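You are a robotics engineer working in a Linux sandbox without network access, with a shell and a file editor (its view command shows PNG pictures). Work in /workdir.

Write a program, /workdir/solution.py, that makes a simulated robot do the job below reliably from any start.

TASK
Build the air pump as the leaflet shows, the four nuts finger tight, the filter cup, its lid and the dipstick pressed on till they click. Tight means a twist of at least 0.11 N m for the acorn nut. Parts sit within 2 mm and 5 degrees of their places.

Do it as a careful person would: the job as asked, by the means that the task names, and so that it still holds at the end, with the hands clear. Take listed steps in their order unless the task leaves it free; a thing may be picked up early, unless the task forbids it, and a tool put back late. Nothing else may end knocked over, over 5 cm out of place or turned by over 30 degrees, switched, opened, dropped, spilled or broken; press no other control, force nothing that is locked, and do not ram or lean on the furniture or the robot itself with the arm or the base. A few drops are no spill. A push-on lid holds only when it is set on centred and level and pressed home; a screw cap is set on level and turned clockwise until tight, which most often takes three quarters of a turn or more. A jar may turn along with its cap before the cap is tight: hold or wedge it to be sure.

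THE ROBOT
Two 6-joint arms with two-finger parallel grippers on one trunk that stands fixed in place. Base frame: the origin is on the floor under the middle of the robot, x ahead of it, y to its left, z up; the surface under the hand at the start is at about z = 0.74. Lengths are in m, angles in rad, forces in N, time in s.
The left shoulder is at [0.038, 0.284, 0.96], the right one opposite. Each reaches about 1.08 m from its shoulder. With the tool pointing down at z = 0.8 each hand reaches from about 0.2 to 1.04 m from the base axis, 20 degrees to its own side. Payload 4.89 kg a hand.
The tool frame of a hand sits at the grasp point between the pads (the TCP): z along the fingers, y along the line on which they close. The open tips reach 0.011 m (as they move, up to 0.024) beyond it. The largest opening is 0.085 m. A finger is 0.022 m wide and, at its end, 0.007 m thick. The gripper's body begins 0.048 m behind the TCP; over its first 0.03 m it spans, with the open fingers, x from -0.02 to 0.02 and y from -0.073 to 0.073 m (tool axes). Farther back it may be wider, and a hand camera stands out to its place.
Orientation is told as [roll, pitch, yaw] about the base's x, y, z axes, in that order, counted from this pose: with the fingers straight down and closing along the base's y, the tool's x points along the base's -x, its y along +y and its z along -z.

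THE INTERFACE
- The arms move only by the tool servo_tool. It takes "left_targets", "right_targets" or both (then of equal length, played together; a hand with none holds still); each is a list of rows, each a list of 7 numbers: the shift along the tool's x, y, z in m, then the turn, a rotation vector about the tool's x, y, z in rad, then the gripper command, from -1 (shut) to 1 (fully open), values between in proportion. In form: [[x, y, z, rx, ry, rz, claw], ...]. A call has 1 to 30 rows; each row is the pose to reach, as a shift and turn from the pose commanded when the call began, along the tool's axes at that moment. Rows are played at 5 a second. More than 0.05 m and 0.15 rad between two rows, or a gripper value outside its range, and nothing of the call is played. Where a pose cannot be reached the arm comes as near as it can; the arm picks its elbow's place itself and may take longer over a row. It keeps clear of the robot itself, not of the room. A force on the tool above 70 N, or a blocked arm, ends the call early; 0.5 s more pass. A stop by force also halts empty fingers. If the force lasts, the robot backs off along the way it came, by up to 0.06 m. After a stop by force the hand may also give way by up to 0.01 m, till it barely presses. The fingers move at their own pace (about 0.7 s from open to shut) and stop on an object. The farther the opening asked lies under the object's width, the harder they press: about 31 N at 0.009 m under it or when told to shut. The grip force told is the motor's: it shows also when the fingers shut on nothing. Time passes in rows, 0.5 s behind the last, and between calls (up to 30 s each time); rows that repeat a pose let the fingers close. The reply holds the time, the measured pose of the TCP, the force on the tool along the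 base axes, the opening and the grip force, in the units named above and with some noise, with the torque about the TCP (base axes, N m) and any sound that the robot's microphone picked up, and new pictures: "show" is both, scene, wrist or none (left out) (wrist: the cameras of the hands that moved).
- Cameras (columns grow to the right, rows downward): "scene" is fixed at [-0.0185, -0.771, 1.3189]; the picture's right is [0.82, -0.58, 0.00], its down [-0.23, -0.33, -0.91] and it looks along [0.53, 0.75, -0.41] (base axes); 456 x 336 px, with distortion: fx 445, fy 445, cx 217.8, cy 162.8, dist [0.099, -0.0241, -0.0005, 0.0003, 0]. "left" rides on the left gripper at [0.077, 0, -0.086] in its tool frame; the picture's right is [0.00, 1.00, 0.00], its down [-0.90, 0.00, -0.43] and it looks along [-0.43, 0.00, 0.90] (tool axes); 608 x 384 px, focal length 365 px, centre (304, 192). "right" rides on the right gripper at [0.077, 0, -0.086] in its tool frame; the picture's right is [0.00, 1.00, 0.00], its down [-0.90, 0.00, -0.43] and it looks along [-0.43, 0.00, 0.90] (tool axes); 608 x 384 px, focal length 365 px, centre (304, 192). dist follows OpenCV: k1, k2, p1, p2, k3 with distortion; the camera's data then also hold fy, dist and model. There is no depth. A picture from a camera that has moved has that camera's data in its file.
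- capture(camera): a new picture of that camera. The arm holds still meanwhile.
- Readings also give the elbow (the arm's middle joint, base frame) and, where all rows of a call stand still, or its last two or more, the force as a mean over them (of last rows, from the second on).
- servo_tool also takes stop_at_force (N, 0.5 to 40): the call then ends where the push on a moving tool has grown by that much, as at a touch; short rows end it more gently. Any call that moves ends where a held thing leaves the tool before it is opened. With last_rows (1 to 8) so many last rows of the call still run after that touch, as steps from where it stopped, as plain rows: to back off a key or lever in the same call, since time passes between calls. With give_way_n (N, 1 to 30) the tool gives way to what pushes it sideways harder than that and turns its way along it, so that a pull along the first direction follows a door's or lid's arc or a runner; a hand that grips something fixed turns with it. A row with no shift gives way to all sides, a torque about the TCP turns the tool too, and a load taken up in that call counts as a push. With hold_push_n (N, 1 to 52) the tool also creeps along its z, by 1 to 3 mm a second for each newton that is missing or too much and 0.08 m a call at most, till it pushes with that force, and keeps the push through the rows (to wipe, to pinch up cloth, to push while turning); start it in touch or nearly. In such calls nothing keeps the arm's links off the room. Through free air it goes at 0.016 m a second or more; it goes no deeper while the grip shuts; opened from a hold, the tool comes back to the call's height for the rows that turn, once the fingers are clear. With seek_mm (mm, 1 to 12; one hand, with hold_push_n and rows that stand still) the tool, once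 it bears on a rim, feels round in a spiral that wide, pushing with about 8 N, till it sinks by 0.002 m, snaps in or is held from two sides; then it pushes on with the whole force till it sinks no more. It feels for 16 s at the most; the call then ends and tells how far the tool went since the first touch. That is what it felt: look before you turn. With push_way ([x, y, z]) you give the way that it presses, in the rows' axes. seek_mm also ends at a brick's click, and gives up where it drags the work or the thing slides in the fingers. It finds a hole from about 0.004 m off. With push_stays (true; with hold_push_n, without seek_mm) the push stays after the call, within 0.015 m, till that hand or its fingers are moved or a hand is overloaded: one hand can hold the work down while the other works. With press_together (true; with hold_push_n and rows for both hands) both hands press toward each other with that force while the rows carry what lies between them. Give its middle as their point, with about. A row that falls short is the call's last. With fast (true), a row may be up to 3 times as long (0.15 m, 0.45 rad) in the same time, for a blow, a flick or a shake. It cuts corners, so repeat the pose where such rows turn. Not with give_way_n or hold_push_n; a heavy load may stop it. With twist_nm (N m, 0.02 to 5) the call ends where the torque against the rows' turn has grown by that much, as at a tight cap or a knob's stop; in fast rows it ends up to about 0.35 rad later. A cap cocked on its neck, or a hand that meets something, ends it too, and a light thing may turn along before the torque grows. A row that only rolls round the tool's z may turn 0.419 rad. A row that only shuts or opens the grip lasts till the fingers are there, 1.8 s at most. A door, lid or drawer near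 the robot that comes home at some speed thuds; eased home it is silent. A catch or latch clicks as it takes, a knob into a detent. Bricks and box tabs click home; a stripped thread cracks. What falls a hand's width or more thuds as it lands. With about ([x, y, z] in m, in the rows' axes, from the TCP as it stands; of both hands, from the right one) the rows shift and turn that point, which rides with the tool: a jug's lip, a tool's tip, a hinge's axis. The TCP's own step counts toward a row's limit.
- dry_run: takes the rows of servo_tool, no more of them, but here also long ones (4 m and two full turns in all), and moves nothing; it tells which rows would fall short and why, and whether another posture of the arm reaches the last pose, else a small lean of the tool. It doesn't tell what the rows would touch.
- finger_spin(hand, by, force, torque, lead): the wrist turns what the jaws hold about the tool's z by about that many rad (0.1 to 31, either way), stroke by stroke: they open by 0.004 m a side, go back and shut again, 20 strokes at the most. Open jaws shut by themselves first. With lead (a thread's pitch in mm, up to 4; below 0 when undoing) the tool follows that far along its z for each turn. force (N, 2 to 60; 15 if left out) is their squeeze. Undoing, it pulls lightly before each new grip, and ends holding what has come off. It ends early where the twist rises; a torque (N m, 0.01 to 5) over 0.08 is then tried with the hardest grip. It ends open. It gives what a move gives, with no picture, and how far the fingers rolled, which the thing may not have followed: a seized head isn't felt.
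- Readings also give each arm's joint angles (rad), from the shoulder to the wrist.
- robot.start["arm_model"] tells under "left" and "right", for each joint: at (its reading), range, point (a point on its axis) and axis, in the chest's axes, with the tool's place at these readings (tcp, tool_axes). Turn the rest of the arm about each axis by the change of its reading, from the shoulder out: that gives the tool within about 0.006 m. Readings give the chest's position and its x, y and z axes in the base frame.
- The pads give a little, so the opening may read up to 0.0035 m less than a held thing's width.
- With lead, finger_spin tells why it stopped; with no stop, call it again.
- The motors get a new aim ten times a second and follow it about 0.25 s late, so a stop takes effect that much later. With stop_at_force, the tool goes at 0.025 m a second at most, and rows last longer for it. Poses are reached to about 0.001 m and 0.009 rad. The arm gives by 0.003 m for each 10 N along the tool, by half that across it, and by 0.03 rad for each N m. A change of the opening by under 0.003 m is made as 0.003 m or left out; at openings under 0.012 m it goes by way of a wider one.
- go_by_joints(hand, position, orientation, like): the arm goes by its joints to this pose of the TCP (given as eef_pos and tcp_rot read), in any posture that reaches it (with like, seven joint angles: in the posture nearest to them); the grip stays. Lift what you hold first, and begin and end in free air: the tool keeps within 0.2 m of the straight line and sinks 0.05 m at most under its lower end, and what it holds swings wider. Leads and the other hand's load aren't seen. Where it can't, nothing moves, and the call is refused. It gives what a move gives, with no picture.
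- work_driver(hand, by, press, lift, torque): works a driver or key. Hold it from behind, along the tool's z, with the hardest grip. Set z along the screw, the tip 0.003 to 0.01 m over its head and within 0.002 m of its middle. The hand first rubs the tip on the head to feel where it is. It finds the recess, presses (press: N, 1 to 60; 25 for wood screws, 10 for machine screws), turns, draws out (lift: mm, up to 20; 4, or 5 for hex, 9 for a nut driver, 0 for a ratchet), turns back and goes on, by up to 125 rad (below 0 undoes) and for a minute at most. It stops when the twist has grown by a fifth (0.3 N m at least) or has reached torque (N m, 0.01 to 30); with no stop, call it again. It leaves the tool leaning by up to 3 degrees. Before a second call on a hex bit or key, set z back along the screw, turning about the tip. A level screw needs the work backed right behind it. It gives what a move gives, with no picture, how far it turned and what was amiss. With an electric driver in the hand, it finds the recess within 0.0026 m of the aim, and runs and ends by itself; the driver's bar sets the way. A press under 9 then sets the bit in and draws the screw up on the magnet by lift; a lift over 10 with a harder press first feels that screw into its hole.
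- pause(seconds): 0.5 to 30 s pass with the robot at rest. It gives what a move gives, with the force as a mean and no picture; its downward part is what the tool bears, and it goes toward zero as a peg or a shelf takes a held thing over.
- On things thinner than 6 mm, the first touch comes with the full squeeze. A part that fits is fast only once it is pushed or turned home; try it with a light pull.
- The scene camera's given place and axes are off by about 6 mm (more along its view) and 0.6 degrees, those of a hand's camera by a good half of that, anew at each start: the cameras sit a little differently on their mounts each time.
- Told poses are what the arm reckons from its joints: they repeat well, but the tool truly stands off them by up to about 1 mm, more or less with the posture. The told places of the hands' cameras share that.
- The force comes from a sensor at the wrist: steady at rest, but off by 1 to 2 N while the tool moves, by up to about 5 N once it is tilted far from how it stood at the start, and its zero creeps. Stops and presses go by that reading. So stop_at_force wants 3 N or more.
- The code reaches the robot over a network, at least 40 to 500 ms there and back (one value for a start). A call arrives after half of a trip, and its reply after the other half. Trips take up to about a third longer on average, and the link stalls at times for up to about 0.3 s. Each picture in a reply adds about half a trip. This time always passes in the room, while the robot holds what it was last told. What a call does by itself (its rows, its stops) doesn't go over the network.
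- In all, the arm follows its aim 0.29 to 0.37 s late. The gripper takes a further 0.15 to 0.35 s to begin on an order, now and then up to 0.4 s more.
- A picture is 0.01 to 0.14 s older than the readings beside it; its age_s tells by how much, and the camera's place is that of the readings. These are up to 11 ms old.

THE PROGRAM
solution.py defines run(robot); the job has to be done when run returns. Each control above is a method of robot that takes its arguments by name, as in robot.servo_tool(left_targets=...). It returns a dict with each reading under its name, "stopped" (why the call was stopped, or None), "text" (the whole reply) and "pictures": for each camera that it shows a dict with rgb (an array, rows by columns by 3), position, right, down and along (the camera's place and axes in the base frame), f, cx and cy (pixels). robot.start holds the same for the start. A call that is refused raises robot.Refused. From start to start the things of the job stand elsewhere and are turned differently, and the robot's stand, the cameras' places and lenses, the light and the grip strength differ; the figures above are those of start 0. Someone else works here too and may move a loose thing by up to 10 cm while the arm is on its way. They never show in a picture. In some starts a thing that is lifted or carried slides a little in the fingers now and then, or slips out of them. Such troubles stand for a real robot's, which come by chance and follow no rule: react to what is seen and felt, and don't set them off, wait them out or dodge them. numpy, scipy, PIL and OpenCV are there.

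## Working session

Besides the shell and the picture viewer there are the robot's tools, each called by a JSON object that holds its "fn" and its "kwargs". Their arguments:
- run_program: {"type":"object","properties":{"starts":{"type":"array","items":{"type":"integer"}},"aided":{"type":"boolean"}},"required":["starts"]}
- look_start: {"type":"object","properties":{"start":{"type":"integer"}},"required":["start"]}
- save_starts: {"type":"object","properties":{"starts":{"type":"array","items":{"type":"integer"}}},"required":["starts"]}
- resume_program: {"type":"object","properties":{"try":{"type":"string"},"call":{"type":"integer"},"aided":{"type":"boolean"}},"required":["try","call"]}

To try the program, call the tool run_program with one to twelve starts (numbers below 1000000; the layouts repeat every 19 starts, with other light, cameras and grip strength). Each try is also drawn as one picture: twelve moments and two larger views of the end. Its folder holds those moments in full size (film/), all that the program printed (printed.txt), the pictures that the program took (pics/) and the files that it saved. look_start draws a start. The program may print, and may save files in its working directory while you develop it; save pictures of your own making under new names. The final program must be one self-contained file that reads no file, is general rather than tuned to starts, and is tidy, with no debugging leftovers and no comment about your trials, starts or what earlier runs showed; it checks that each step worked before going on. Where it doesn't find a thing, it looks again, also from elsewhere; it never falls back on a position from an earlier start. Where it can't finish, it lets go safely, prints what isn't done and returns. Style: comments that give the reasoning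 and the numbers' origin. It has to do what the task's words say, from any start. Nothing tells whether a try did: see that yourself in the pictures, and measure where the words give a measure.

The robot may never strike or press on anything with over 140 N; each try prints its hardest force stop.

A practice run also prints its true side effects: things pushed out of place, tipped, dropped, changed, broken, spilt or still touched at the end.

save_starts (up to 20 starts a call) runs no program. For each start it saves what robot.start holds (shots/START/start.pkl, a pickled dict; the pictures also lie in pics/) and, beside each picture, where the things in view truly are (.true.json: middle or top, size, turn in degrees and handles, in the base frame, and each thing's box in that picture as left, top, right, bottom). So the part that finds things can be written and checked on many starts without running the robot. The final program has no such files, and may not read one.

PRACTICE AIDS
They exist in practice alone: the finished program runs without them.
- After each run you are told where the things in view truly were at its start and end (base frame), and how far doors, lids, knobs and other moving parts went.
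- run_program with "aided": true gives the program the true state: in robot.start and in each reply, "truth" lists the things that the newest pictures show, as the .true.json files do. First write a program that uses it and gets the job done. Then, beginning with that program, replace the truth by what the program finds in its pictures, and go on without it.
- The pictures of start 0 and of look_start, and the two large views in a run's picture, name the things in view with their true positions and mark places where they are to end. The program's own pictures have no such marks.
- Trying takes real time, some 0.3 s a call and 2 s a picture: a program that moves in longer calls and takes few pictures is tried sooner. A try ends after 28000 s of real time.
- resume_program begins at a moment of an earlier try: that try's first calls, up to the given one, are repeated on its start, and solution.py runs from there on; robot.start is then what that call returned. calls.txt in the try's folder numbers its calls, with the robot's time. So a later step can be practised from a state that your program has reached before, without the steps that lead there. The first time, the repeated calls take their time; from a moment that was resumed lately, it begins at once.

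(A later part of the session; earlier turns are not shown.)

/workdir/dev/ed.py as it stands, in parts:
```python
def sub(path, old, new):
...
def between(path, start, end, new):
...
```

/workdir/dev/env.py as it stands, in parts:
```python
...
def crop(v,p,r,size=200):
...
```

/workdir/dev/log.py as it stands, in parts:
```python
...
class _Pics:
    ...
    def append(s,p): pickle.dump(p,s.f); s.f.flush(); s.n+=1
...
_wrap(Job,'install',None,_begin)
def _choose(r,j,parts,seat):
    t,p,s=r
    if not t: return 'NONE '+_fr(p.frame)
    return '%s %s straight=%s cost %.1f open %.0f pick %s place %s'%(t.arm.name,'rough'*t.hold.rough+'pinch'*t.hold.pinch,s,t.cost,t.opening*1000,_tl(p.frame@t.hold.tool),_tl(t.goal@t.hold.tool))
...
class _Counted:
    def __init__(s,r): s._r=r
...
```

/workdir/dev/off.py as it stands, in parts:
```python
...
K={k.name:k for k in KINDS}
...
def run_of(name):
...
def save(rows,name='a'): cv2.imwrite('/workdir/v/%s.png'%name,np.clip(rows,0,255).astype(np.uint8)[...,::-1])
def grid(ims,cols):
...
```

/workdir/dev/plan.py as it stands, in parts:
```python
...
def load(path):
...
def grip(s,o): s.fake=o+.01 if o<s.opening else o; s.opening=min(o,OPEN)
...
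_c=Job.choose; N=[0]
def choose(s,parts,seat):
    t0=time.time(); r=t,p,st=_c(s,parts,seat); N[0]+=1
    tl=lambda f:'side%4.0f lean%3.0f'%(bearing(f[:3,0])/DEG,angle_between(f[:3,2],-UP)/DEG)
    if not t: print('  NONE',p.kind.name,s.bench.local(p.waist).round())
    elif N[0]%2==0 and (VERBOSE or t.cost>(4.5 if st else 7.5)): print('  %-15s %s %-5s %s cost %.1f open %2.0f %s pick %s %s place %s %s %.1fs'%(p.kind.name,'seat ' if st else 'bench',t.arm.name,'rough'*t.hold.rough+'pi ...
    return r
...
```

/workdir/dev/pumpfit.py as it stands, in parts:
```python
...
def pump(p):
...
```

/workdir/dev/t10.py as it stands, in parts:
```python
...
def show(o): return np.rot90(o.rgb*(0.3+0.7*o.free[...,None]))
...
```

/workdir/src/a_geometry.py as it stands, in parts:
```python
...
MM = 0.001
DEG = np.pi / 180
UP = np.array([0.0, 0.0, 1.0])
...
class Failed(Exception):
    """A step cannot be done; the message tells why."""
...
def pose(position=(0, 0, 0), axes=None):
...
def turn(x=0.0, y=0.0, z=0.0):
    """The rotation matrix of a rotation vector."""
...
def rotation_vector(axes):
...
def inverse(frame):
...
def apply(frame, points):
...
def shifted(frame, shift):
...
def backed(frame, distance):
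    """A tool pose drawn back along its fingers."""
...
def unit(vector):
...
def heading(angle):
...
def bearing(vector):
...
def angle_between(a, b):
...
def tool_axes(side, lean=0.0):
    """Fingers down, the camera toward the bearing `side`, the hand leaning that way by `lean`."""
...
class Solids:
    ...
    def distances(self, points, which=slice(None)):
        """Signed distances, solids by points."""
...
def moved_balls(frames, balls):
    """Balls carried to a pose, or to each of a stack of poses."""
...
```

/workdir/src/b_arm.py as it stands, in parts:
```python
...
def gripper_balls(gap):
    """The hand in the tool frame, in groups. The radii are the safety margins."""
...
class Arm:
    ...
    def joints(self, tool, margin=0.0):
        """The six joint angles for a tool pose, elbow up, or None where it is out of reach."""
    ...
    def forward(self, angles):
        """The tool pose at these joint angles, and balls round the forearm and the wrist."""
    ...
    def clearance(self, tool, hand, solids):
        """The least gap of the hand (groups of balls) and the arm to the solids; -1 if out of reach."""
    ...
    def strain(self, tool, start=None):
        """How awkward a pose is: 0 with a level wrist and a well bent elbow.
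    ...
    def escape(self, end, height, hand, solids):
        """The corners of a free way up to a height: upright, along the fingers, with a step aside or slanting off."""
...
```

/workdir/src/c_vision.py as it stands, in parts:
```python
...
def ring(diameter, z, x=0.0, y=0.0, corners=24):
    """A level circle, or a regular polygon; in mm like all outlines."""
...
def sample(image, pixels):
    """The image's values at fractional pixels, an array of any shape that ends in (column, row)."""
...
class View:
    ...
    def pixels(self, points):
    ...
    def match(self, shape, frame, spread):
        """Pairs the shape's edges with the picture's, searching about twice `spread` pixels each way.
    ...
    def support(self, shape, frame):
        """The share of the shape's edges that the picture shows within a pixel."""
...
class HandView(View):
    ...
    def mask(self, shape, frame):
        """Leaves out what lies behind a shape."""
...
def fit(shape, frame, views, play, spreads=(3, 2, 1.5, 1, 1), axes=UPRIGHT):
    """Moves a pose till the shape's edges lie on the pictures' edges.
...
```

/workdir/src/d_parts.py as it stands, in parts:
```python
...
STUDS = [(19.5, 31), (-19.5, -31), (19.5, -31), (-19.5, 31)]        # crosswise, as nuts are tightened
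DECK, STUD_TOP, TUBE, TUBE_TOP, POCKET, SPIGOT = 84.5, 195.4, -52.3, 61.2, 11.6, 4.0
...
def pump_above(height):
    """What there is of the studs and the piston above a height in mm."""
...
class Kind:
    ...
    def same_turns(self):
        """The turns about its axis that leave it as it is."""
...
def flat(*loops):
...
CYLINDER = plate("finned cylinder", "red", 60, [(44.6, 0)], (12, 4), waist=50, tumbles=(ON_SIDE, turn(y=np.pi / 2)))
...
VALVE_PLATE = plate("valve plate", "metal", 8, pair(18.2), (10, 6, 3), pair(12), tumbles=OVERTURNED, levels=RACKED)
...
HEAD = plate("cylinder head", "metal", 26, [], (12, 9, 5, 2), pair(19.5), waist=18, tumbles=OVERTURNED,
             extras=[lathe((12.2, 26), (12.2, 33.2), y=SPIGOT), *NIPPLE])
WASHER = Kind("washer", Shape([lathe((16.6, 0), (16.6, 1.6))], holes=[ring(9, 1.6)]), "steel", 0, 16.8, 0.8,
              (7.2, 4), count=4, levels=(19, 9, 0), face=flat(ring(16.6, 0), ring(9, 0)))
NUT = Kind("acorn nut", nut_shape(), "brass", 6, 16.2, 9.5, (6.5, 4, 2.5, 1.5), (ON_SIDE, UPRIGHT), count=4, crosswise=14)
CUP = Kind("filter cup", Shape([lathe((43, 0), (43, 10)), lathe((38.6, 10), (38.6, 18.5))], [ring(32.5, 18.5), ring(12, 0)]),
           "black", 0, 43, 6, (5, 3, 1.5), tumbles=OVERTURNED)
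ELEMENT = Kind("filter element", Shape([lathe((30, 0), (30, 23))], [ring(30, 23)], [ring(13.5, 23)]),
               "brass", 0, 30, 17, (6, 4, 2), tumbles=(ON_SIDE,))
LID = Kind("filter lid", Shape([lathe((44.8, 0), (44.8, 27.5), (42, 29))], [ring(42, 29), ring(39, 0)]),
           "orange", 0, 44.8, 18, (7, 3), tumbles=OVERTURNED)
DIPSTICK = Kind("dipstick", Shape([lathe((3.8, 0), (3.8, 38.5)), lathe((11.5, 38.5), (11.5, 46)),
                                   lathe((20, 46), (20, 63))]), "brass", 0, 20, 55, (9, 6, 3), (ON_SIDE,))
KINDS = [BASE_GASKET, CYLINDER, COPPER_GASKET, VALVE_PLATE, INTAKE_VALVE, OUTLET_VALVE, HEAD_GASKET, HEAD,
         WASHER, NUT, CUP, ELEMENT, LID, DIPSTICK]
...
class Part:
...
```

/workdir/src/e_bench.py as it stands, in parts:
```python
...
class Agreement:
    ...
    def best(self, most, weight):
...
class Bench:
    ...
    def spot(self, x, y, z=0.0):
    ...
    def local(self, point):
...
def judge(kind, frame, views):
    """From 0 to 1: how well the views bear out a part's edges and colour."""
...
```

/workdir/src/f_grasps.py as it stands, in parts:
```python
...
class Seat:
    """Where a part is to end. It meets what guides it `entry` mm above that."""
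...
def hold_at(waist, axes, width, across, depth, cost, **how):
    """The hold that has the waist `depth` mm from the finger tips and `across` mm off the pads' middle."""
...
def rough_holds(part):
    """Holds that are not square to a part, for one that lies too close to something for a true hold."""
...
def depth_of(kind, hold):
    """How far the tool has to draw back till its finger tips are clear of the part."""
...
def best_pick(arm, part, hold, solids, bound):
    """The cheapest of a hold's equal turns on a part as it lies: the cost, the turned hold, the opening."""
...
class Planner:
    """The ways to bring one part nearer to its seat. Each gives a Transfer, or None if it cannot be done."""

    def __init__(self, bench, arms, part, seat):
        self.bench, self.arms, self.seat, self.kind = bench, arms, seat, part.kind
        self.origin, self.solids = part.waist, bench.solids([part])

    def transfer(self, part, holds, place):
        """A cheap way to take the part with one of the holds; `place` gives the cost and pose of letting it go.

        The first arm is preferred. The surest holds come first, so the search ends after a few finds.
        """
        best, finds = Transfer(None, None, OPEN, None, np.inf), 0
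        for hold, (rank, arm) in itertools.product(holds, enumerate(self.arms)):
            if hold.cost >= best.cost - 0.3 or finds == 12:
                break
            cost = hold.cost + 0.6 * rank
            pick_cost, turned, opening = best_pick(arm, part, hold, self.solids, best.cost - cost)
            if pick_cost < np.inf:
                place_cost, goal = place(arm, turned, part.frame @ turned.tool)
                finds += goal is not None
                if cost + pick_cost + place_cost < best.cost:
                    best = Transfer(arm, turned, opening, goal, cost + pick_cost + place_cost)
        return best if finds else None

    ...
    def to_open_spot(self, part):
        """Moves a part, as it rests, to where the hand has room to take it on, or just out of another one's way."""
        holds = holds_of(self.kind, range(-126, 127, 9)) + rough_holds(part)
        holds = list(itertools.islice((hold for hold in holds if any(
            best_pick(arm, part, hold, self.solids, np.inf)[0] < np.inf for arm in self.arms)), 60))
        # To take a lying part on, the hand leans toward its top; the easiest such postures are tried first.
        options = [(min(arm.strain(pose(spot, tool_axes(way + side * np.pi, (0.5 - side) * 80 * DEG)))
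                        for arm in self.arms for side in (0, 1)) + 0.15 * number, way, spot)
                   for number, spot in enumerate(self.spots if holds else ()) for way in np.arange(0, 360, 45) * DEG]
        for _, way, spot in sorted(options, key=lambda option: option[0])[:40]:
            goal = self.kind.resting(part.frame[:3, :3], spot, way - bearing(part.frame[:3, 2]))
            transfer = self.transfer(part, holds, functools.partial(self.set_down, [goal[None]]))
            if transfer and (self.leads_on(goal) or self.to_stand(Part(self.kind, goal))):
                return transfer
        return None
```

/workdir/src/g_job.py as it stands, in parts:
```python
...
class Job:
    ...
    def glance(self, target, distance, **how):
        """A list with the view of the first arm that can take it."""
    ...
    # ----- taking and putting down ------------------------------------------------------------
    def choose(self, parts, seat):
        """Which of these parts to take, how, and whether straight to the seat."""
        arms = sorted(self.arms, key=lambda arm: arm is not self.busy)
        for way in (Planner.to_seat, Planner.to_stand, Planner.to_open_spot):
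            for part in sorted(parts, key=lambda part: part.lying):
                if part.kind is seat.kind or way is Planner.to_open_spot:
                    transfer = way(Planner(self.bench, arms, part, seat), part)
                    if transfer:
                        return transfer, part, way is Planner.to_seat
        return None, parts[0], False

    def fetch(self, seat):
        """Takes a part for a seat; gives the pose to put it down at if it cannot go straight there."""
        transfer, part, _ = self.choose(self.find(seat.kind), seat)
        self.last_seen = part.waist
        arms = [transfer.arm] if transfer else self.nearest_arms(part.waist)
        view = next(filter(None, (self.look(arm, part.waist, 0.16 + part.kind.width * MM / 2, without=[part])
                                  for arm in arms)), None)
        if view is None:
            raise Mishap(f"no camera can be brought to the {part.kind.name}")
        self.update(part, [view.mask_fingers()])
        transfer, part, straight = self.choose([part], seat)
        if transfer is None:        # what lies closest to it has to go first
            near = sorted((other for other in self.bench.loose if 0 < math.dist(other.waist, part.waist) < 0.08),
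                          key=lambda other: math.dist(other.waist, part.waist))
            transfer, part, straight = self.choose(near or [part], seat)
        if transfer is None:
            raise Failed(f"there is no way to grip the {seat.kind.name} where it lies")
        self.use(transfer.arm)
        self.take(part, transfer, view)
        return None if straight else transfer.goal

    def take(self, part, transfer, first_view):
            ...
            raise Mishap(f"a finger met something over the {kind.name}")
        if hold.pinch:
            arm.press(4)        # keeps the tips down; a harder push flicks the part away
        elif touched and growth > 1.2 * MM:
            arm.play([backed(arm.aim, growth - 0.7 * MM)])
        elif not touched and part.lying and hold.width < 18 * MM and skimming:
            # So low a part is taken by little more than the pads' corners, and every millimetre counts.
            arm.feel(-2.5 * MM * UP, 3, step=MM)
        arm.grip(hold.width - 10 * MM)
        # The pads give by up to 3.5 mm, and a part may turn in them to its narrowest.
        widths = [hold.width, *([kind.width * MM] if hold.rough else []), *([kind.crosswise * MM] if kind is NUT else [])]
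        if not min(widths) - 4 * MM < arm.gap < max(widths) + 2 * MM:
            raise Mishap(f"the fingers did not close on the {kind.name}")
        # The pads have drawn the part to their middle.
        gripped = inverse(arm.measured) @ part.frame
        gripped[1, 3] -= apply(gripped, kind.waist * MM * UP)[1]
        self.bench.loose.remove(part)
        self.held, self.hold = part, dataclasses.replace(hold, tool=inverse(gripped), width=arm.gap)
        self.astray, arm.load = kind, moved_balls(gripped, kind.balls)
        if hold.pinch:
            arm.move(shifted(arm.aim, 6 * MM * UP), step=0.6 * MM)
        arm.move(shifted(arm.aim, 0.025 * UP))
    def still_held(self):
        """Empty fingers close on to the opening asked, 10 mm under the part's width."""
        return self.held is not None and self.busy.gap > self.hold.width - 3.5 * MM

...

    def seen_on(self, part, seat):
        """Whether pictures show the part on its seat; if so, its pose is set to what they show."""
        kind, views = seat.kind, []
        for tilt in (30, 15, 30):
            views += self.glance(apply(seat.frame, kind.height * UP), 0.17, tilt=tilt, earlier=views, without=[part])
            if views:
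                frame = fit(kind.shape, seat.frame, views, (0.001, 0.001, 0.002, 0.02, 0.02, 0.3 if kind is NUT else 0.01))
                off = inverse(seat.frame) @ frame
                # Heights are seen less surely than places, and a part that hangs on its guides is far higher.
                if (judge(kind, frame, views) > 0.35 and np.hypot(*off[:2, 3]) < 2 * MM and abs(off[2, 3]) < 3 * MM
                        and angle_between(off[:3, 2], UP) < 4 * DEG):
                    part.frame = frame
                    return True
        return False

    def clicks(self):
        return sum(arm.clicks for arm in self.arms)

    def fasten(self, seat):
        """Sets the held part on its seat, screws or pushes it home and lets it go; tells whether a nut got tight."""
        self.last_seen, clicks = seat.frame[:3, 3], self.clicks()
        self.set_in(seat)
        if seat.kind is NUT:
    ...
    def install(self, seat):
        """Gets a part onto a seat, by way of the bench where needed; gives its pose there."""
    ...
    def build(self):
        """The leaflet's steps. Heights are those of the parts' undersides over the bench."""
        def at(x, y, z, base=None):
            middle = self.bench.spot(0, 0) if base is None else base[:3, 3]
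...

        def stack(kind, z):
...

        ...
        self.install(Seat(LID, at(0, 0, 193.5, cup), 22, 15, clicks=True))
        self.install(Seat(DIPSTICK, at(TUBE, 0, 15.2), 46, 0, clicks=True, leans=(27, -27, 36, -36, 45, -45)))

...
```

View /workdir/v/a.png

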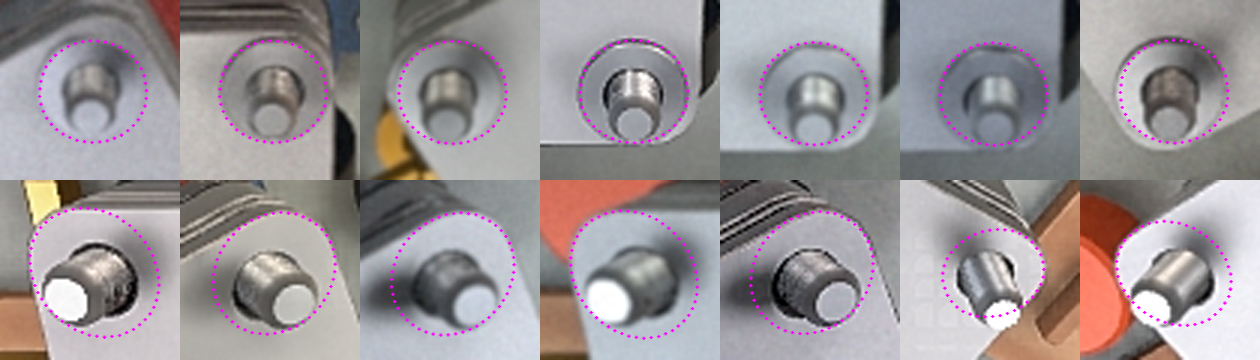

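```bash
cd /workdir/dev && cat > t53.py <<'E'
from t51 import *
def test(b,seat,vs):
    v=vs[0]; [v.mask(s,b.pump) for s in pump_above(185.1)]
    frame = fit(WASHER.shape, seat, vs, (0.001, 0.001, 0.002, 0.02, 0.02, 0.01))
    pts,_,off,dis=v.match(WASHER.shape,frame,1.0); d=(pts-frame[:3,3])[:,:2]; inward=unit(-np.sign(b.local(seat[:3,3])[:2])*1.0)
    sel=(np.linalg.norm(d,axis=1)>7*MM)&(unit(d)@inward>-0.1)
    s=dis*np.exp(-.5*off**2)
    return s[sel].mean() if sel.any() else 0,unit(v.eye-seat[:3,3])[:2]@inward,sel.sum()
def one(r):
    b,P,V=run_of(r); out=[]; W=[]
    for n,p in enumerate(P):
        if p['seat'] and p['seat'][0]=='washer' and not any(np.allclose(w,p['seat'][1]) for w in W): W.append(p['seat'][1])
    for n,p in enumerate(P):
        if p['tag']=='seen_on' and p['seat'][0] in('washer','cylinder head'):
            k=[i for i,w in enumerate(W) if np.allclose(w,p['seat'][1])]; k=k[0] if k else -1
            for i,w in enumerate(W): out.append((i<=k,*test(b,w,[V[n]])))
    return out
if __name__=='__main__':
    from multiprocessing import Pool
    R=[p.split('/')[3] for p in sorted(glob.glob('/workdir/runs/02[37]*/pics.pkl'))]
    with Pool(2) as p: A=np.array([x for o in p.imap(one,R) for x in o])
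    for lo,hi in((-1,-.4),(-.4,-.15),(-.15,.15),(.15,.4),(.4,1)):
        B=A[(A[:,2]>=lo)&(A[:,2]<hi)]; print(lo,hi,'pos',np.sort(B[B[:,0]==1,1])[:5],(B[:,0]==1).sum(),'neg',np.sort(B[B[:,0]==0,1])[-5:],(B[:,0]==0).sum())
E
OMP_NUM_THREADS=1 python3 t53.py
```

```text
-1 -0.4 pos [] 0 neg [] 0
-0.4 -0.15 pos [0.48 0.58 0.75 0.75 0.8 ] 11 neg [0.04 0.04 0.09 0.09 0.17] 6
-0.15 0.15 pos [0.   0.45 0.45 0.46 0.51] 30 neg [0.22 0.23 0.23 0.29 0.3 ] 59
0.15 0.4 pos [0.   0.56 0.64 0.68 0.69] 38 neg [0.16 0.16 0.21 0.22 0.26] 7
0.4 1 pos [0.   0.   0.   0.   0.65] 25 neg [0.3  0.3  0.33 0.35 0.43] 52
```

```bash
cd /workdir/dev && python3 - <<'E'
from ed import *
between('g','''    def seen_on(self, part, seat):''','''    def clicks(self):''','''    def seen_on(self, part, seat):
        """Whether pictures show the part on its seat; if so, its pose is set to what they show."""
        kind, views, top = seat.kind, [], apply(seat.frame, seat.kind.height * UP)
        inward = turn(z=bearing(self.bench.pump[:3, 3] - top))
        for tilt in (30, 15, 30):
            for view in self.glance(top, 0.17, tilt=tilt, earlier=views, without=[part]):
                for shape in pump_above(self.bench.local(top)[2]):
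                    view.mask(shape, self.bench.pump)
                views.append(view)
                frame = fit(kind.shape, seat.frame, views, (0.001, 0.001, 0.002, 0.02, 0.02, 0.3 if kind is NUT else 0.01))
                off = inverse(seat.frame) @ frame
                # Parts on their seats score 0.4 to 0.9, empty seats 0.25 at most. But the head's round
                # corner looks like the outer half of a washer, so there the inner half has to show.
                shown = judge(kind, frame, views) > 0.32 and (
                    kind is not WASHER or view.support(HALF_WASHER, pose(frame[:3, 3], inward)) > 0.4)
                # Heights are seen less surely than places, and a part that hangs on its guides is far higher.
                if shown and np.hypot(*off[:2, 3]) < 2 * MM and abs(off[2, 3]) < 3 * MM and angle_between(off[:3, 2], UP) < 4 * DEG:
                    part.frame = frame
                    return True
        return False

''')
sub('d','''NUT = Kind("acorn nut"''','''HALF_WASHER = flat(ring(16.6, 0.8)[[*range(-6, 6), *range(6, -6, -1)]])
NUT = Kind("acorn nut"''')
sub('g','''        self.install(Seat(DIPSTICK, at(TUBE, 0, 15.2), 46, 0, clicks=True, leans=(27, -27, 36, -36, 45, -45)))''',
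'''        # The hand has to lean away from the cylinder; this way round its camera sees the rod from the side.
        self.install(Seat(DIPSTICK, at(TUBE, 0, 15.2), 46, 0, clicks=True, leans=(-27, -36, -45, -54)))''')
E
cat > t53.py <<'E'
from t51 import *
def test(b,seat,vs):
    v=vs[0]; [v.mask(s,b.pump) for s in pump_above(185.1)]
    frame = fit(WASHER.shape, seat, vs, (0.001, 0.001, 0.002, 0.02, 0.02, 0.01))
    inward=turn(z=bearing(b.pump[:3,3]-seat[:3,3]))
    return v.support(HALF_WASHER,pose(frame[:3,3],inward)),unit(v.eye-seat[:3,3])@inward[:,0],np.linalg.norm(v.pixels(seat[:3,3])-v.centre)
def one(r):
    b,P,V=run_of(r); out=[]; W=[]
    for n,p in enumerate(P):
        if p['seat'] and p['seat'][0]=='washer' and not any(np.allclose(w,p['seat'][1]) for w in W): W.append(p['seat'][1])
    for n,p in enumerate(P):
        if p['tag']=='seen_on' and p['seat'][0] in('washer','cylinder head'):
            k=[i for i,w in enumerate(W) if np.allclose(w,p['seat'][1])]; k=k[0] if k else -1
            for i,w in enumerate(W): out.append((i<=k,*test(b,w,[V[n]])))
    return out
if __name__=='__main__':
    from multiprocessing import Pool
    R=[p.split('/')[3] for p in sorted(glob.glob('/workdir/runs/02[37]*/pics.pkl'))]
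    with Pool(2) as p: A=np.array([x for o in p.imap(one,R) for x in o])
    A=A[A[:,3]<170]
    for lo,hi in((-1,-.15),(-.15,.15),(.15,.4),(.4,1)):
        B=A[(A[:,2]>=lo)&(A[:,2]<hi)]; print(lo,hi,'pos',np.sort(B[B[:,0]==1,1])[:5],(B[:,0]==1).sum(),'neg',np.sort(B[B[:,0]==0,1])[-5:],(B[:,0]==0).sum())
E
OMP_NUM_THREADS=1 python3 t53.py
```

```text
-1 -0.15 pos [0.63 0.63 0.63 0.64 0.66] 11 neg [0.03 0.03 0.06 0.08 0.2 ] 6
-0.15 0.15 pos [0.42 0.58 0.58 0.63 0.63] 26 neg [0.14 0.16 0.19 0.23 0.26] 36
0.15 0.4 pos [0.51 0.56 0.56 0.59 0.61] 36 neg [0.13 0.13 0.14 0.14 0.17] 8
0.4 1 pos [0. 0. 0. 0. 0.] 25 neg [0.23 0.24 0.25 0.27 0.27] 50
```

```bash
cd /workdir/dev; (OMP_NUM_THREADS=1 timeout 500 python3 plan.py 018_start12 2>&1 | head -20); python3 - <<'E'
from off import *
b,P,V=run_of('018_start12')
t=b.spot(90,-25,10); vs=sorted([V[i] for i in range(len(P))],key=lambda v:np.linalg.norm(v.eye-t))
ims=[crop(v,t,.12,420) for v in vs if (sample(v.free,v.pixels(t[None]))>.5).all()][:6]; save(grid(ims,3))
D=pickle.load(open('/workdir/runs/018_start12/bench2.pkl','rb'))
print(b.pump[:3,3]); [print(n,b.local(Part(K[n],f).waist),round(bearing(f[:3,2])/DEG)) for n,f,s in D['loose'] if np.linalg.norm(f[:3,3]-t)<.16]
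for f,h,r in D['fittings'][-7:-2]: print(b.local(f[:3,3]),h*1000,rotation_vector(f[:3,:3])/DEG)
E
```

```text
018_start12 [0.79 0.23]
  NONE filter element [ 96. -40.  17.]
  NONE filter element [ 96. -40.  17.]
  NONE dipstick [ 86. -16.  10.]
  FAILED there is no way to grip the filter element where it lies
  cpu 56 sim 589 transfers 25 rows/high [337 183]
[0.79 0.23 0.74]
filter element [ 96.09 -39.6   17.  ] 0
acorn nut [91.68 72.06  7.01] 25
dipstick [ 85.53 -15.51  10.  ] -94
washer [  45.22 -145.24   19.8 ] 0
[279.03 226.06  74.93] [101.  220.  167.5] [-0.1 28.   0.4]
[ 239. -215.    2.] [101. 215.   2.] [0.   0.   0.01]
[ 258.23 -215.    135.03] [ 10. 220. 163.] [  0.   -30.     0.01]
[221.44 -90.    97.23] [ 46.5   8.  115. ] [-0.   15.    0.01]
[ 221.44 -340.     97.23] [ 46.5   8.  115. ] [-0.   15.    0.01]
```

View /workdir/v/a.png

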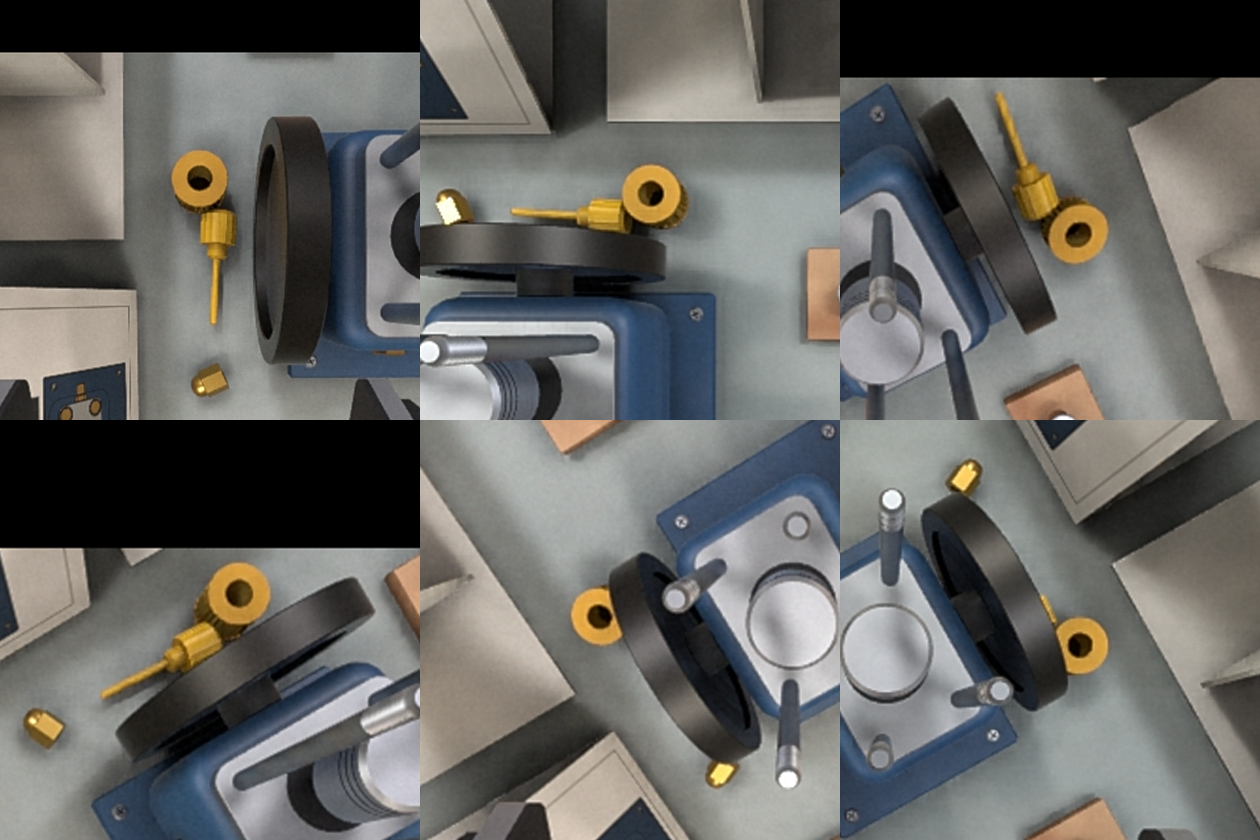

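```bash
cd /workdir/dev && cat > t54.py <<'E'
from plan import *
from scipy.optimize import minimize
j=load('/workdir/runs/018_start12/bench2.pkl'); b=j.bench; K={k.name:k for k in KINDS}
for k,z in((CYLINDER,86),(VALVE_PLATE,148),(HEAD,157.5)): b.built.append(Part(k,b.pump@pose((0,0,z*MM))))
for x,y in STUDS: b.built.append(Part(NUT,b.pump@pose(np.array((x,y,185))*MM)))
b.built.append(Part(CUP,b.pump@pose(np.array((0,4,183.5))*MM)))
b.loose=[p for p in b.loose if p.kind in(ELEMENT,DIPSTICK,LID)]
el=[p for p in b.loose if p.kind is ELEMENT][0]; ds=[p for p in b.loose if p.kind is DIPSTICK][0]
def gaps(arm,part,x,solids,margin=3):
    side,lean,cant,depth,across=x; axes=tool_axes(side*DEG,lean*DEG)@turn(x=cant*DEG)
    corners=part.kind.shape.corners@part.frame[:3,:3].T; w=np.ptp(corners@axes[:,1])/MM
    if part.kind is DIPSTICK: w=np.ptp(corners[-48:]@axes[:,1])/MM
    h=hold_at(part.kind.waist*MM*UP,part.frame[:3,:3].T@axes,w,across,depth,0); t=part.frame@h.tool; q=arm.joints(t,.05)
    if q is None or arm.joints(backed(t,.04),0) is None: return np.full(4,-50.)
    return np.array([min(solids.clearance(moved_balls(t,gripper_balls(round(o*MM,3))[g])) for o in(w,w+2*margin)) for g in range(3)]+[solids.clearance(arm.forward(q)[1])])/MM
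if __name__=='__main__':
  rng=np.random.default_rng(0)
  for part,gone in((el,[]),(ds,[]),(ds,[el])):
    solids=b.solids([part]+gone); R=[]
    for arm in j.arms:
        lo,hi=np.array([0,-60,-14,2,-6]),np.array([360,60,14,8,6]); f=lambda x:-gaps(arm,part,np.clip(x,lo-[99,0,0,0,0],hi+[99,0,0,0,0]),solids).min()
        X=sorted(rng.uniform(lo,hi,(1500,5)),key=f)[:5]
        for x in X:
            r=minimize(f,x,method='Nelder-Mead',options=dict(maxfev=200,initial_simplex=np.vstack([x,x+np.diag([8,6,4,1.5,2])]))); R.append((r.fun,arm.name,np.clip(r.x,lo-[99,0,0,0,0],hi+[99,0,0,0,0]),arm))
    for r in sorted(R,key=lambda r:r[0])[:5]: print(part.kind.name,len(gone),r[1],r[2].round(1),gaps(r[3],part,r[2],solids).round(1))
E
OMP_NUM_THREADS=1 python3 t54.py
```

```text
filter element 0 left [319.2  13.   14.    2.   -6. ] [5.1 5.1 5.1 7.8]
filter element 0 left [319.1  13.3  14.    2.   -5.8] [5.1 5.1 5.2 7.9]
filter element 0 left [318.8  14.7  14.    2.   -4.9] [4.9 4.9 4.9 7. ]
filter element 0 right [275.6  44.7   8.3   2.   -6. ] [ 0.9  0.9  0.9 30. ]
filter element 0 left [122.3 -21.3  -9.4   2.    6. ] [5.  0.7 0.8 1.9]
dipstick 0 left [309.4  20.2   7.9   5.7   6. ] [-8.6 -8.6 -8.3  4.8]
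dipstick 0 left [268.2  15.8  -3.5   4.8  -1.2] [-8.6 -8.6 -8.6  6.3]
dipstick 0 left [ 89.8 -25.8   3.6   2.   -2.5] [-8.6 -8.6 -7.8  0.3]
dipstick 0 left [268.4  15.6  -3.6   5.4  -0.2] [-8.6 -8.6 -8.4  6.3]
dipstick 0 left [ 7.4 -0.  -7.7  4.8 -5.5] [-8.6 -7.2 -8.6  1.9]
dipstick 1 left [268.3  24.9  -3.3   2.1   5.3] [-8.5 -8.5 -8.5  0.9]
dipstick 1 left [90.  49.   3.2  7.1 -0.5] [-8.4 -8.6 -8.6 30. ]
dipstick 1 left [92.4 50.   4.8  2.7 -3.9] [-8.6 -8.6 -8.5 30. ]
dipstick 1 left [ 88.2 -18.1   3.6   5.7  -0.2] [-8.6 -8.6 -8.6  3.7]
dipstick 1 left [270.  -16.8 -12.8   2.4   4.7] [-6.7 -8.7 -6.6 10. ]
```

```bash
cd /workdir/dev && python3 - <<'E'
from ed import *
between('f','def rough_holds(part):','def depth_of(','''def rough_holds(part):
    """Holds that are not square to a part, for one that lies too close to something for a true hold."""
    corners = part.kind.shape.corners @ part.frame[:3, :3].T
    middle = (part.kind.height / 2 if part.lying and part.kind.height < 0.03 else part.kind.waist * MM) * UP
    holds = []
    if part.kind is DIPSTICK:       # by the two faces of its knob, which stands 4 mm proud of the collar
        holds += [hold_at(np.array([10, 0, 54.5]) * MM, np.array([(0, 0, -1), (-way, 0, 0), (0, way, 0)]), 17, 0, 3.5, 4)
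                  for way in (1, -1)]
    for side, lean, cant, depth in itertools.product(np.arange(0, 360, 10) * DEG, np.arange(-45, 46, 9) * DEG,
                                                     (0, 12, -12), (4, 2)):
        axes = tool_axes(side, lean) @ turn(x=cant * DEG)
        width = np.ptp(corners @ axes[:, 1]) / MM
        if width < min(80, 1.6 * part.kind.width):
            # A leaning hand takes the part with the lower half of its pads, to keep their corners off the bench.
            holds += [hold_at(middle, part.frame[:3, :3].T @ axes, width, across - 7 * axes[2, 0], depth,
                              4 + width / 20 + abs(lean) + abs(cant) / 8 - depth / 8 + abs(across) / 5, rough=True)
                      for across in (0, 5, -5)]
    return sorted(holds, key=lambda hold: hold.cost)


''')
E
OMP_NUM_THREADS=1 timeout 560 python3 plan.py -v 018_start12 2>&1 | grep -v bring | tail -12 | cut -c1-200
```

```text
  acorn nut       bench right  cost 0.8 open 28 ov11 pick [  62. -429.    7.] side-112 lean  0 place [ -50. -216.    7.] side -90 lean  0 1.4s
  acorn nut       bench right  cost 7.3 open 28 ov10 pick [ -50. -225.    7.] side -90 lean 36 place [ -50. -210.    0.] side -30 lean 54 0.3s
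  acorn nut       seat  left   cost 0.1 open 26 ov17 pick [ -50. -210.    9.] side 180 lean  0 place +0 side-180 lean  0 0.0s
  filter cup      seat  left   cost 0.7 open 55 ov17 pick [-128. -280.    6.] side 150 lean  0 place +0 side-180 lean  0 0.0s
  filter element  bench left  rough cost 11.2 open 46 ov15 pick [ 96. -40.  17.] side -50 lean 22 place [ -65. -150.    0.] side  40 lean 22 5.9s
  filter element  seat  left   cost 0.3 open 42 ov12 pick [ -65. -150.   17.] side 165 lean  0 place +0 side-180 lean  0 0.1s
  filter lid      seat  left   cost 0.2 open 57 ov18 pick [-126. -381.   18.] side 150 lean  0 place +0 side-180 lean  0 0.0s
  NONE dipstick [ 86. -16.  10.]
  NONE dipstick [ 86. -16.  10.]
  NONE dipstick [ 86. -16.  10.]
  FAILED there is no way to grip the dipstick where it lies
  cpu 65 sim 668 transfers 28 rows/high [383 204]
```

```bash
cd /workdir/dev && cat > t55.py <<'E'
from t54 import *
solids=b.solids([ds,el]); way=bearing(ds.frame[:3,2]); rng=np.random.default_rng(0)
def tool(x,mode):
    lean,cant,depth,s,yaw,flip=x
    if mode=='rod':
        axes=tool_axes(way+yaw*DEG+np.pi*flip,lean*DEG)@turn(x=cant*DEG); w=3.8
        return hold_at(s*MM*UP,ds.frame[:3,:3].T@axes,w,-7*axes[2,0],depth,0),w
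    axes=tool_axes(way+np.pi/2+yaw*DEG+np.pi*flip,lean*DEG)@turn(x=cant*DEG); w=17
    return hold_at(54.5*MM*UP+ds.frame[2,:3]*s*MM,ds.frame[:3,:3].T@axes,w,0,depth,0),w
def gaps(arm,x,mode):
    h,w=tool(x,mode); t=ds.frame@h.tool; q=arm.joints(t,.05)
    if q is None or arm.joints(backed(t,.04),0) is None: return np.full(4,-50.)
    return np.array([min(solids.clearance(moved_balls(t,gripper_balls(round(o*MM,3))[g])) for o in(w,w+7)) for g in range(3)]+[solids.clearance(arm.forward(q)[1])])/MM
for mode,lo,hi in (('rod',[-60,-12,2.5,5,-15],[60,12,5,30,15]),('end',[-40,-8,3.5,9.9,-10],[40,8,3.6,10,10])):
    R=[]
    for arm in j.arms:
        for flip in (0,1):
            f=lambda x:-gaps(arm,[*np.clip(x,lo,hi),flip],mode).min()
            for x in sorted(rng.uniform(lo,hi,(400,5)),key=f)[:2]:
                r=minimize(f,x,method='Nelder-Mead',options=dict(maxfev=200,initial_simplex=np.vstack([x,x+np.diag([6,4,1,4,4])]))); R.append((r.fun,arm,[*np.clip(r.x,lo,hi),flip]))
    for r in sorted(R,key=lambda r:r[0])[:5]: print(mode,r[1].name,np.round(r[2],1),gaps(r[1],r[2],mode).round(1),b.local((ds.frame@tool(r[2],mode)[0].tool)[:3,3]))
E
OMP_NUM_THREADS=1 python3 t55.py
```

```text
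rod left [48.   7.2  2.5  5.   9.3  1. ] [ 2.6 -3.5 -3.5 30. ] [90.74 47.21 28.38]
rod left [-52.6  -9.8   5.    5.   15.    0. ] [ 1.  -3.7 11.7 30. ] [90.14 46.56 26.01]
rod left [-44.3  -4.    2.5   5.    2.    0. ] [ 2.8 -4.1 10.9 30. ] [91.09 46.04 29.03]
rod left [48.7  3.5  3.   7.4 15.   1. ] [ 0.7 -7.4 -7.4 30. ] [87.88 44.6  28.06]
rod right [-54.6   1.1   3.7  30.  -12.8   1. ] [ -6.3 -18.2 -13.8 -18.2] [83.75 -3.66 26.63]
end left [ 5.7  8.   3.5 10.   6.8  0. ] [7.4 0.3 1.2 0.3] [ 87.77 -17.83  40.62]
end left [ 3.5  8.   3.5  9.9 10.   0. ] [ 6.3 -3.9 -3.9  8.6] [ 87.12 -17.78  40.59]
end left [-8.1 -0.   3.6 10.  -8.3  1. ] [  4.   -4.6 -16.9  -8. ] [ 88.45 -15.65  40.62]
end left [-8.2 -0.   3.6  9.9 -7.6  1. ] [  4.2  -4.3 -16.9  -8.4] [ 88.48 -15.62  40.52]
end right [-0.7  0.8  3.5 10.   0.6  0. ] [-50. -50. -50. -50.] [ 85.28 -15.29  40.86]
```

```bash
cd /workdir/dev && python3 - <<'E'
from ed import *
sub('f','''        holds += [hold_at(np.array([10, 0, 54.5]) * MM, np.array([(0, 0, -1), (-way, 0, 0), (0, way, 0)]), 17, 0, 3.5, 4)
                  for way in (1, -1)]
''','''        for way, spin in itertools.product((1, -1), np.array([0, 5, 10]) * DEG):
            axes = turn(z=spin) @ [(0, 0, -1), (-way, 0, 0), (0, way, 0)]
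            holds.append(hold_at((10 * heading(spin) + 54.5 * UP) * MM, axes, 17, 0, 3.5, 4))
''')
sub('f','''    def __init__(self, bench, arms, part, seat):
        self.bench, self.arms, self.seat, self.kind = bench, arms, seat, part.kind
        self.origin, self.solids = part.waist, bench.solids([part])
''','''    def __init__(self, bench, arms, part, seat, slack=0.0):
        self.bench, self.arms, self.seat, self.kind = bench, arms, seat, part.kind
        self.origin, self.solids = part.waist, bench.solids([part])
        self.squeezed = bench.solids([part], slack=slack)       # what the hand keeps clear of as it takes the part
''')
sub('f','''best_pick(arm, part, hold, self.solids, best.cost - cost)''','''best_pick(arm, part, hold, self.squeezed, best.cost - cost)''')
sub('f','''            best_pick(arm, part, hold, self.solids, np.inf)[0] < np.inf''','''            best_pick(arm, part, hold, self.squeezed, np.inf)[0] < np.inf''')
sub('g','''    def choose(self, parts, seat):''','''    def choose(self, parts, seat, slack=0.0):''')
sub('g','''way(Planner(self.bench, arms, part, seat), part)''','''way(Planner(self.bench, arms, part, seat, slack), part)''')
sub('g','''        if transfer is None:        # what lies closest to it has to go first
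            near = sorted((other for other in self.bench.loose if 0 < math.dist(other.waist, part.waist) < 0.08),
                          key=lambda other: math.dist(other.waist, part.waist))
            transfer, part, straight = self.choose(near or [part], seat)
        if transfer is None:
            raise Failed(f"there is no way to grip the {seat.kind.name} where it lies")
''','''        near = sorted((other for other in self.bench.loose if math.dist(other.waist, part.waist) < 0.08),
                      key=lambda other: math.dist(other.waist, part.waist))
        # Else what lies closest to it has to go first, or at last the hand gives up some of its safety margins.
        for parts, slack in ((near[1:], 0), (near, 2 * MM), (near, 4 * MM)):
            if parts and transfer is None:
                transfer, part, straight = self.choose(parts, seat, slack)
        if transfer is None:
            raise Failed(f"there is no way to grip the {seat.kind.name} where it lies")
''')
E
sed -i 's/^def choose(s,parts,seat):/def choose(s,parts,seat,*a):/; s/_c(s,parts,seat); N/_c(s,parts,seat,*a); N/' plan.py; sed -i 's/^def _choose(r,j,parts,seat):/def _choose(r,j,parts,seat,*a):/' log.py
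sed -i 's/elif N\[0\]%2==0 and (VERBOSE/elif (N[0]%2==0 or a) and (VERBOSE/' plan.py
OMP_NUM_THREADS=1 timeout 560 python3 plan.py -v 018_start12 2>&1 | grep -v bring | tail -8 | cut -c1-200
```

```text
  filter element  seat  left   cost 0.3 open 42 ov12 pick [ -65. -150.   17.] side 165 lean  0 place +0 side-180 lean  0 0.1s
  filter lid      seat  left   cost 0.2 open 57 ov18 pick [-126. -381.   18.] side 150 lean  0 place +0 side-180 lean  0 0.0s
  NONE dipstick [ 86. -16.  10.]
  NONE dipstick [ 86. -16.  10.]
  NONE dipstick [ 86. -16.  10.]
  NONE dipstick [ 86. -16.  10.]
  FAILED there is no way to grip the dipstick where it lies
  cpu 90 sim 668 transfers 29 rows/high [383 204]
```

```bash
cd /workdir/dev && cat > t56.py <<'E'
from t54 import *
solids=b.solids([ds,el]); arm=j.arms[0]
for h in [h for h in rough_holds(ds) if not h.rough]:
    for t in ds.frame@DIPSTICK.same_turns@h.tool:
        if t[2,2]<-.96 and arm.joints(t) is not None and t[0,0]>0:
            q=arm.joints(t); G=gripper_balls(.023)
            print('lean %5.1f'%(np.arcsin(-t[0,2])/DEG),'q',q,'strain %.1f'%arm.strain(t),[round(solids.clearance(moved_balls(t,g))/MM,1) for g in G],[round(arm.clearance(n,[],solids)/MM,1) for n in (t,backed(t,.02),backed(t,.04),shifted(t,.025*UP))],
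              [round(solids.clearance(moved_balls(n,G[2]))/MM,1) for n in (backed(t,.02),backed(t,.04),shifted(t,.025*UP))],bool(arm.escape(backed(t,.04),t[2,3]+.24,G[2:],solids)))
            d=solids.distances(arm.forward(q)[1][:,:3])-arm.forward(q)[1][:,3]; print('     worst',np.unravel_index(d.argmin(),d.shape),len(d),b.local(arm.forward(q)[1][d.min(0).argmin(),:3]))
print(len(b.fixed),len(b.fittings))
E
OMP_NUM_THREADS=1 python3 t56.py
```

```text
12 22
```

```bash
cd /workdir/dev && sed -i 's/if t\[2,2\]<-.96 and arm.joints(t) is not None and t\[0,0\]>0:/if t[2,2]<-.96 and t[0,0]>0 and (arm.joints(t) is not None or print("lean %.1f unreachable"%(np.arcsin(-t[0,2])\/DEG))):/' t56.py && cat >> t56.py <<'E'
import t55
for x in ([5.7,8,3.5,10,6.8,0],[5.7,0,3.5,10,0,0],[0,0,3.5,10,0,0],[0,8,3.5,10,0,0],[5,-8,3.5,10,0,0],[5,0,3.5,10,10,0],[-8.1,0,3.6,10,-8.3,1]):
    t=ds.frame@t55.tool(x,'end')[0].tool; print(x,arm.joints(t),t[:3,0],t[:3,2])
E
sed -i 's/^for mode,lo,hi in (\(.*\)):$/for mode,lo,hi in (\1) if __name__=="__main__" else ():/' t55.py; OMP_NUM_THREADS=1 python3 t56.py
```

```text
lean 15.0 unreachable
lean 0.0 unreachable
lean -15.0 unreachable
lean 10.0 unreachable
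lean -5.0 unreachable
lean 5.0 unreachable
lean -10.0 unreachable
12 22
[5.7, 8, 3.5, 10, 6.8, 0] [ 0.12  1.15  0.67  1.71  1.69 -2.97] [ 0.99  0.05 -0.1 ] [-0.1   0.13 -0.99]
[5.7, 0, 3.5, 10, 0, 0] None [ 0.99 -0.07 -0.1 ] [-0.1   0.01 -1.  ]
[0, 0, 3.5, 10, 0, 0] None [ 1.   -0.07 -0.  ] [ 0.  0. -1.]
[0, 8, 3.5, 10, 0, 0] None [ 1.   -0.07 -0.  ] [ 0.01  0.14 -0.99]
[5, -8, 3.5, 10, 0, 0] None [ 0.99 -0.07 -0.09] [-0.1  -0.13 -0.99]
[5, 0, 3.5, 10, 10, 0] [ 0.08  1.11  0.77  1.79  1.55 -2.96] [ 0.99  0.1  -0.09] [-0.09 -0.01 -1.  ]
[-8.1, 0, 3.6, 10, -8.3, 1] [ 0.09  1.16  0.66  1.68  1.59 -0.12] [-0.97  0.21  0.14] [-0.14  0.03 -0.99]
```

```bash
cd /workdir/dev && python3 - <<'E'
from ed import *
between('f','def rough_holds(part):','def depth_of(','''def rough_holds(part):
    """Holds that are not square to a part, for one that lies too close to something for a true hold."""
    kind, holds = part.kind, []
    corners = (kind.shape.bodies[-1] if kind is DIPSTICK else kind.shape.corners) @ part.frame[:3, :3].T
    middle = (kind.height / 2 if part.lying and kind.height < 0.03 else kind.waist * MM) * UP
    for side, lean, cant in itertools.product(np.arange(0, 360, 10) * DEG, np.arange(-45, 46, 9) * DEG, (0, 12, -12)):
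        axes = tool_axes(side, lean) @ turn(x=cant * DEG)
        width = np.ptp(corners @ axes[:, 1]) / MM
        # The dipstick's knob can also be taken by its faces, just above the collar.
        depths = (-6.5,) if kind is DIPSTICK and abs(part.frame[:3, 2] @ axes[:, 1]) > 0.4 else (4, 2)
        if width < min(80, 1.6 * kind.width):
            # A leaning hand takes the part with the lower half of its pads, to keep their corners off the bench.
            holds += [hold_at(middle, part.frame[:3, :3].T @ axes, width, across - 7 * axes[2, 0], depth,
                              4 + width / 20 + abs(lean) + abs(cant) / 8 - depth / 8 + abs(across) / 5, rough=True)
                      for across in (0, 5, -5) for depth in depths]
    return sorted(holds, key=lambda hold: hold.cost)


''')
sub('g','''        arm.grip(hold.width - 10 * MM)
        # The pads give by up to 3.5 mm, and a part may turn in them to its narrowest.
        widths = [hold.width, *([kind.width * MM] if hold.rough else []), *([kind.crosswise * MM] if kind is NUT else [])]
        if not min(widths) - 4 * MM < arm.gap < max(widths) + 2 * MM:
''','''        # The pads give by up to 3.5 mm, and a part may turn in them to its narrowest.
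        widths = [hold.width, *([kind.width * MM] if hold.rough else []), *([kind.crosswise * MM] if kind is NUT else [])]
        arm.grip(min(widths) - 10 * MM)
        if not min(widths) - (4 + 2 * hold.rough) * MM < arm.gap < max(widths) + 2 * MM:
''')
sub('g','''        return self.held is not None and self.busy.gap > self.hold.width - 3.5 * MM''','''        return self.held is not None and self.busy.gap > self.busy.opening + 3.5 * MM''')
E
OMP_NUM_THREADS=1 timeout 560 python3 plan.py -v 018_start12 2>&1 | grep -v bring | tail -8 | cut -c1-200
```

```text
  filter element  seat  left   cost 0.3 open 42 ov12 pick [ -65. -150.   17.] side 165 lean  0 place +0 side-180 lean  0 0.1s
  filter lid      seat  left   cost 0.2 open 57 ov18 pick [-126. -381.   18.] side 150 lean  0 place +0 side-180 lean  0 0.0s
  NONE dipstick [ 86. -16.  10.]
  NONE dipstick [ 86. -16.  10.]
  NONE dipstick [ 86. -16.  10.]
  NONE dipstick [ 86. -16.  10.]
  FAILED there is no way to grip the dipstick where it lies
  cpu 89 sim 668 transfers 29 rows/high [383 204]
```

```bash
cd /workdir/dev && cat > t56.py <<'E'
from t54 import *
solids=b.solids([ds,el]); arm=j.arms[0]; R=[]
for h in rough_holds(ds):
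    t=ds.frame@h.tool
    if arm.joints(t,.08) is not None:
        G=gripper_balls(round(h.width+.006,3)); g=[round(solids.clearance(moved_balls(t,g))/MM,1) for g in G]; a=arm.clearance(t,[],solids)/MM
        R.append((min(*g,a-5),h,t,g,G))
for m,h,t,g,G in sorted(R,key=lambda r:-r[0])[:6]:
    q=arm.joints(t)
    print('side %.0f z %s w %.1f'%(bearing(t[:3,0])/DEG,t[:3,2],h.width/MM),'q',q,g,[round(arm.clearance(n,[],solids)/MM,1) for n in (t,backed(t,.02),backed(t,.04),shifted(t,.025*UP))],
              [round(solids.clearance(moved_balls(n,G[2]))/MM,1) for n in (backed(t,.02),backed(t,.04),shifted(t,.025*UP))],bool(arm.escape(backed(t,.04),t[2,3]+.24,G[2:],solids)))
    for n in (t,backed(t,.04)):
        B=arm.forward(arm.joints(n))[1]; d=solids.distances(B[:,:3])-B[:,3]; print('     worst',np.unravel_index(d.argmin(),d.shape),b.local(B[d.min(0).argmin(),:3]))
E
OMP_NUM_THREADS=1 python3 t56.py | sed 's/np.float64//g; s/np.int64//g'
```

```text
side 10 z [-0.04  0.2  -0.98] w 22.4 q [ 0.15  1.14  0.73  1.8   1.77 -2.81] [(9.9), (-5.2), (-4.6)] [(13.0), (16.6), (25.0), (19.4)] [(3.1), (3.8), (2.4)] False
     worst ((29), (16)) [100.3  -70.49 276.77]
     worst ((29), (16)) [101.74 -78.68 315.9 ]
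side 10 z [ 0.  0. -1.] w 21.4 q [ 0.08  1.06  0.89  1.95  1.57 -2.88] [(9.7), (-6.3), (-8.2)] [(18.2), (28.8), (30.0), (30.0)] [(-1.8), (-1.8), (-1.8)] True
     worst ((47), (11)) [ -5.91  32.21 282.78]
     worst ((29), (16)) [ 90.45 -14.65 322.78]
side -50 z [-0.04  0.37 -0.93] w 26.2 q [0.2  1.17 0.67 1.73 1.93 2.46] [(-8.2), (-8.3), (-1.3)] [(10.7), (19.5), (23.9), (21.5)] [(5.7), (6.4), (5.0)] True
     worst ((41), (7)) [ 22.9   37.56 275.57]
     worst ((29), (16)) [  95.14 -128.07  301.4 ]
side -30 z [ 0.  0. -1.] w 24.0 q [0.09 1.06 0.88 1.95 1.57 2.71] [(1.4), (-8.6), (-6.1)] [(18.0), (29.3), (30.0), (30.0)] [(-1.9), (-1.9), (-1.9)] True
     worst ((47), (11)) [ -6.32  29.23 282.65]
     worst ((29), (16)) [ 89.86 -18.01 322.65]
side 110 z [-0.11  0.29 -0.95] w 25.2 q [ 0.18  1.23  0.54  1.61  1.84 -1.02] [(-8.6), (-8.5), (-2.1)] [(-2.1), (-1.8), (5.0), (2.3)] [(5.5), (5.2), (9.1)] True
     worst ((29), (16)) [115.25 -97.21 268.37]
     worst ((29), (16)) [ 119.48 -108.82  306.41]
side -70 z [-0.11  0.29 -0.95] w 25.2 q [0.18 1.23 0.54 1.61 1.84 2.12] [(-8.6), (-8.5), (-2.1)] [(-2.1), (-1.8), (5.0), (2.3)] [(5.5), (5.2), (9.1)] True
     worst ((29), (16)) [115.25 -97.21 268.37]
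     worst ((29), (16)) [ 119.48 -108.82  306.41]
```

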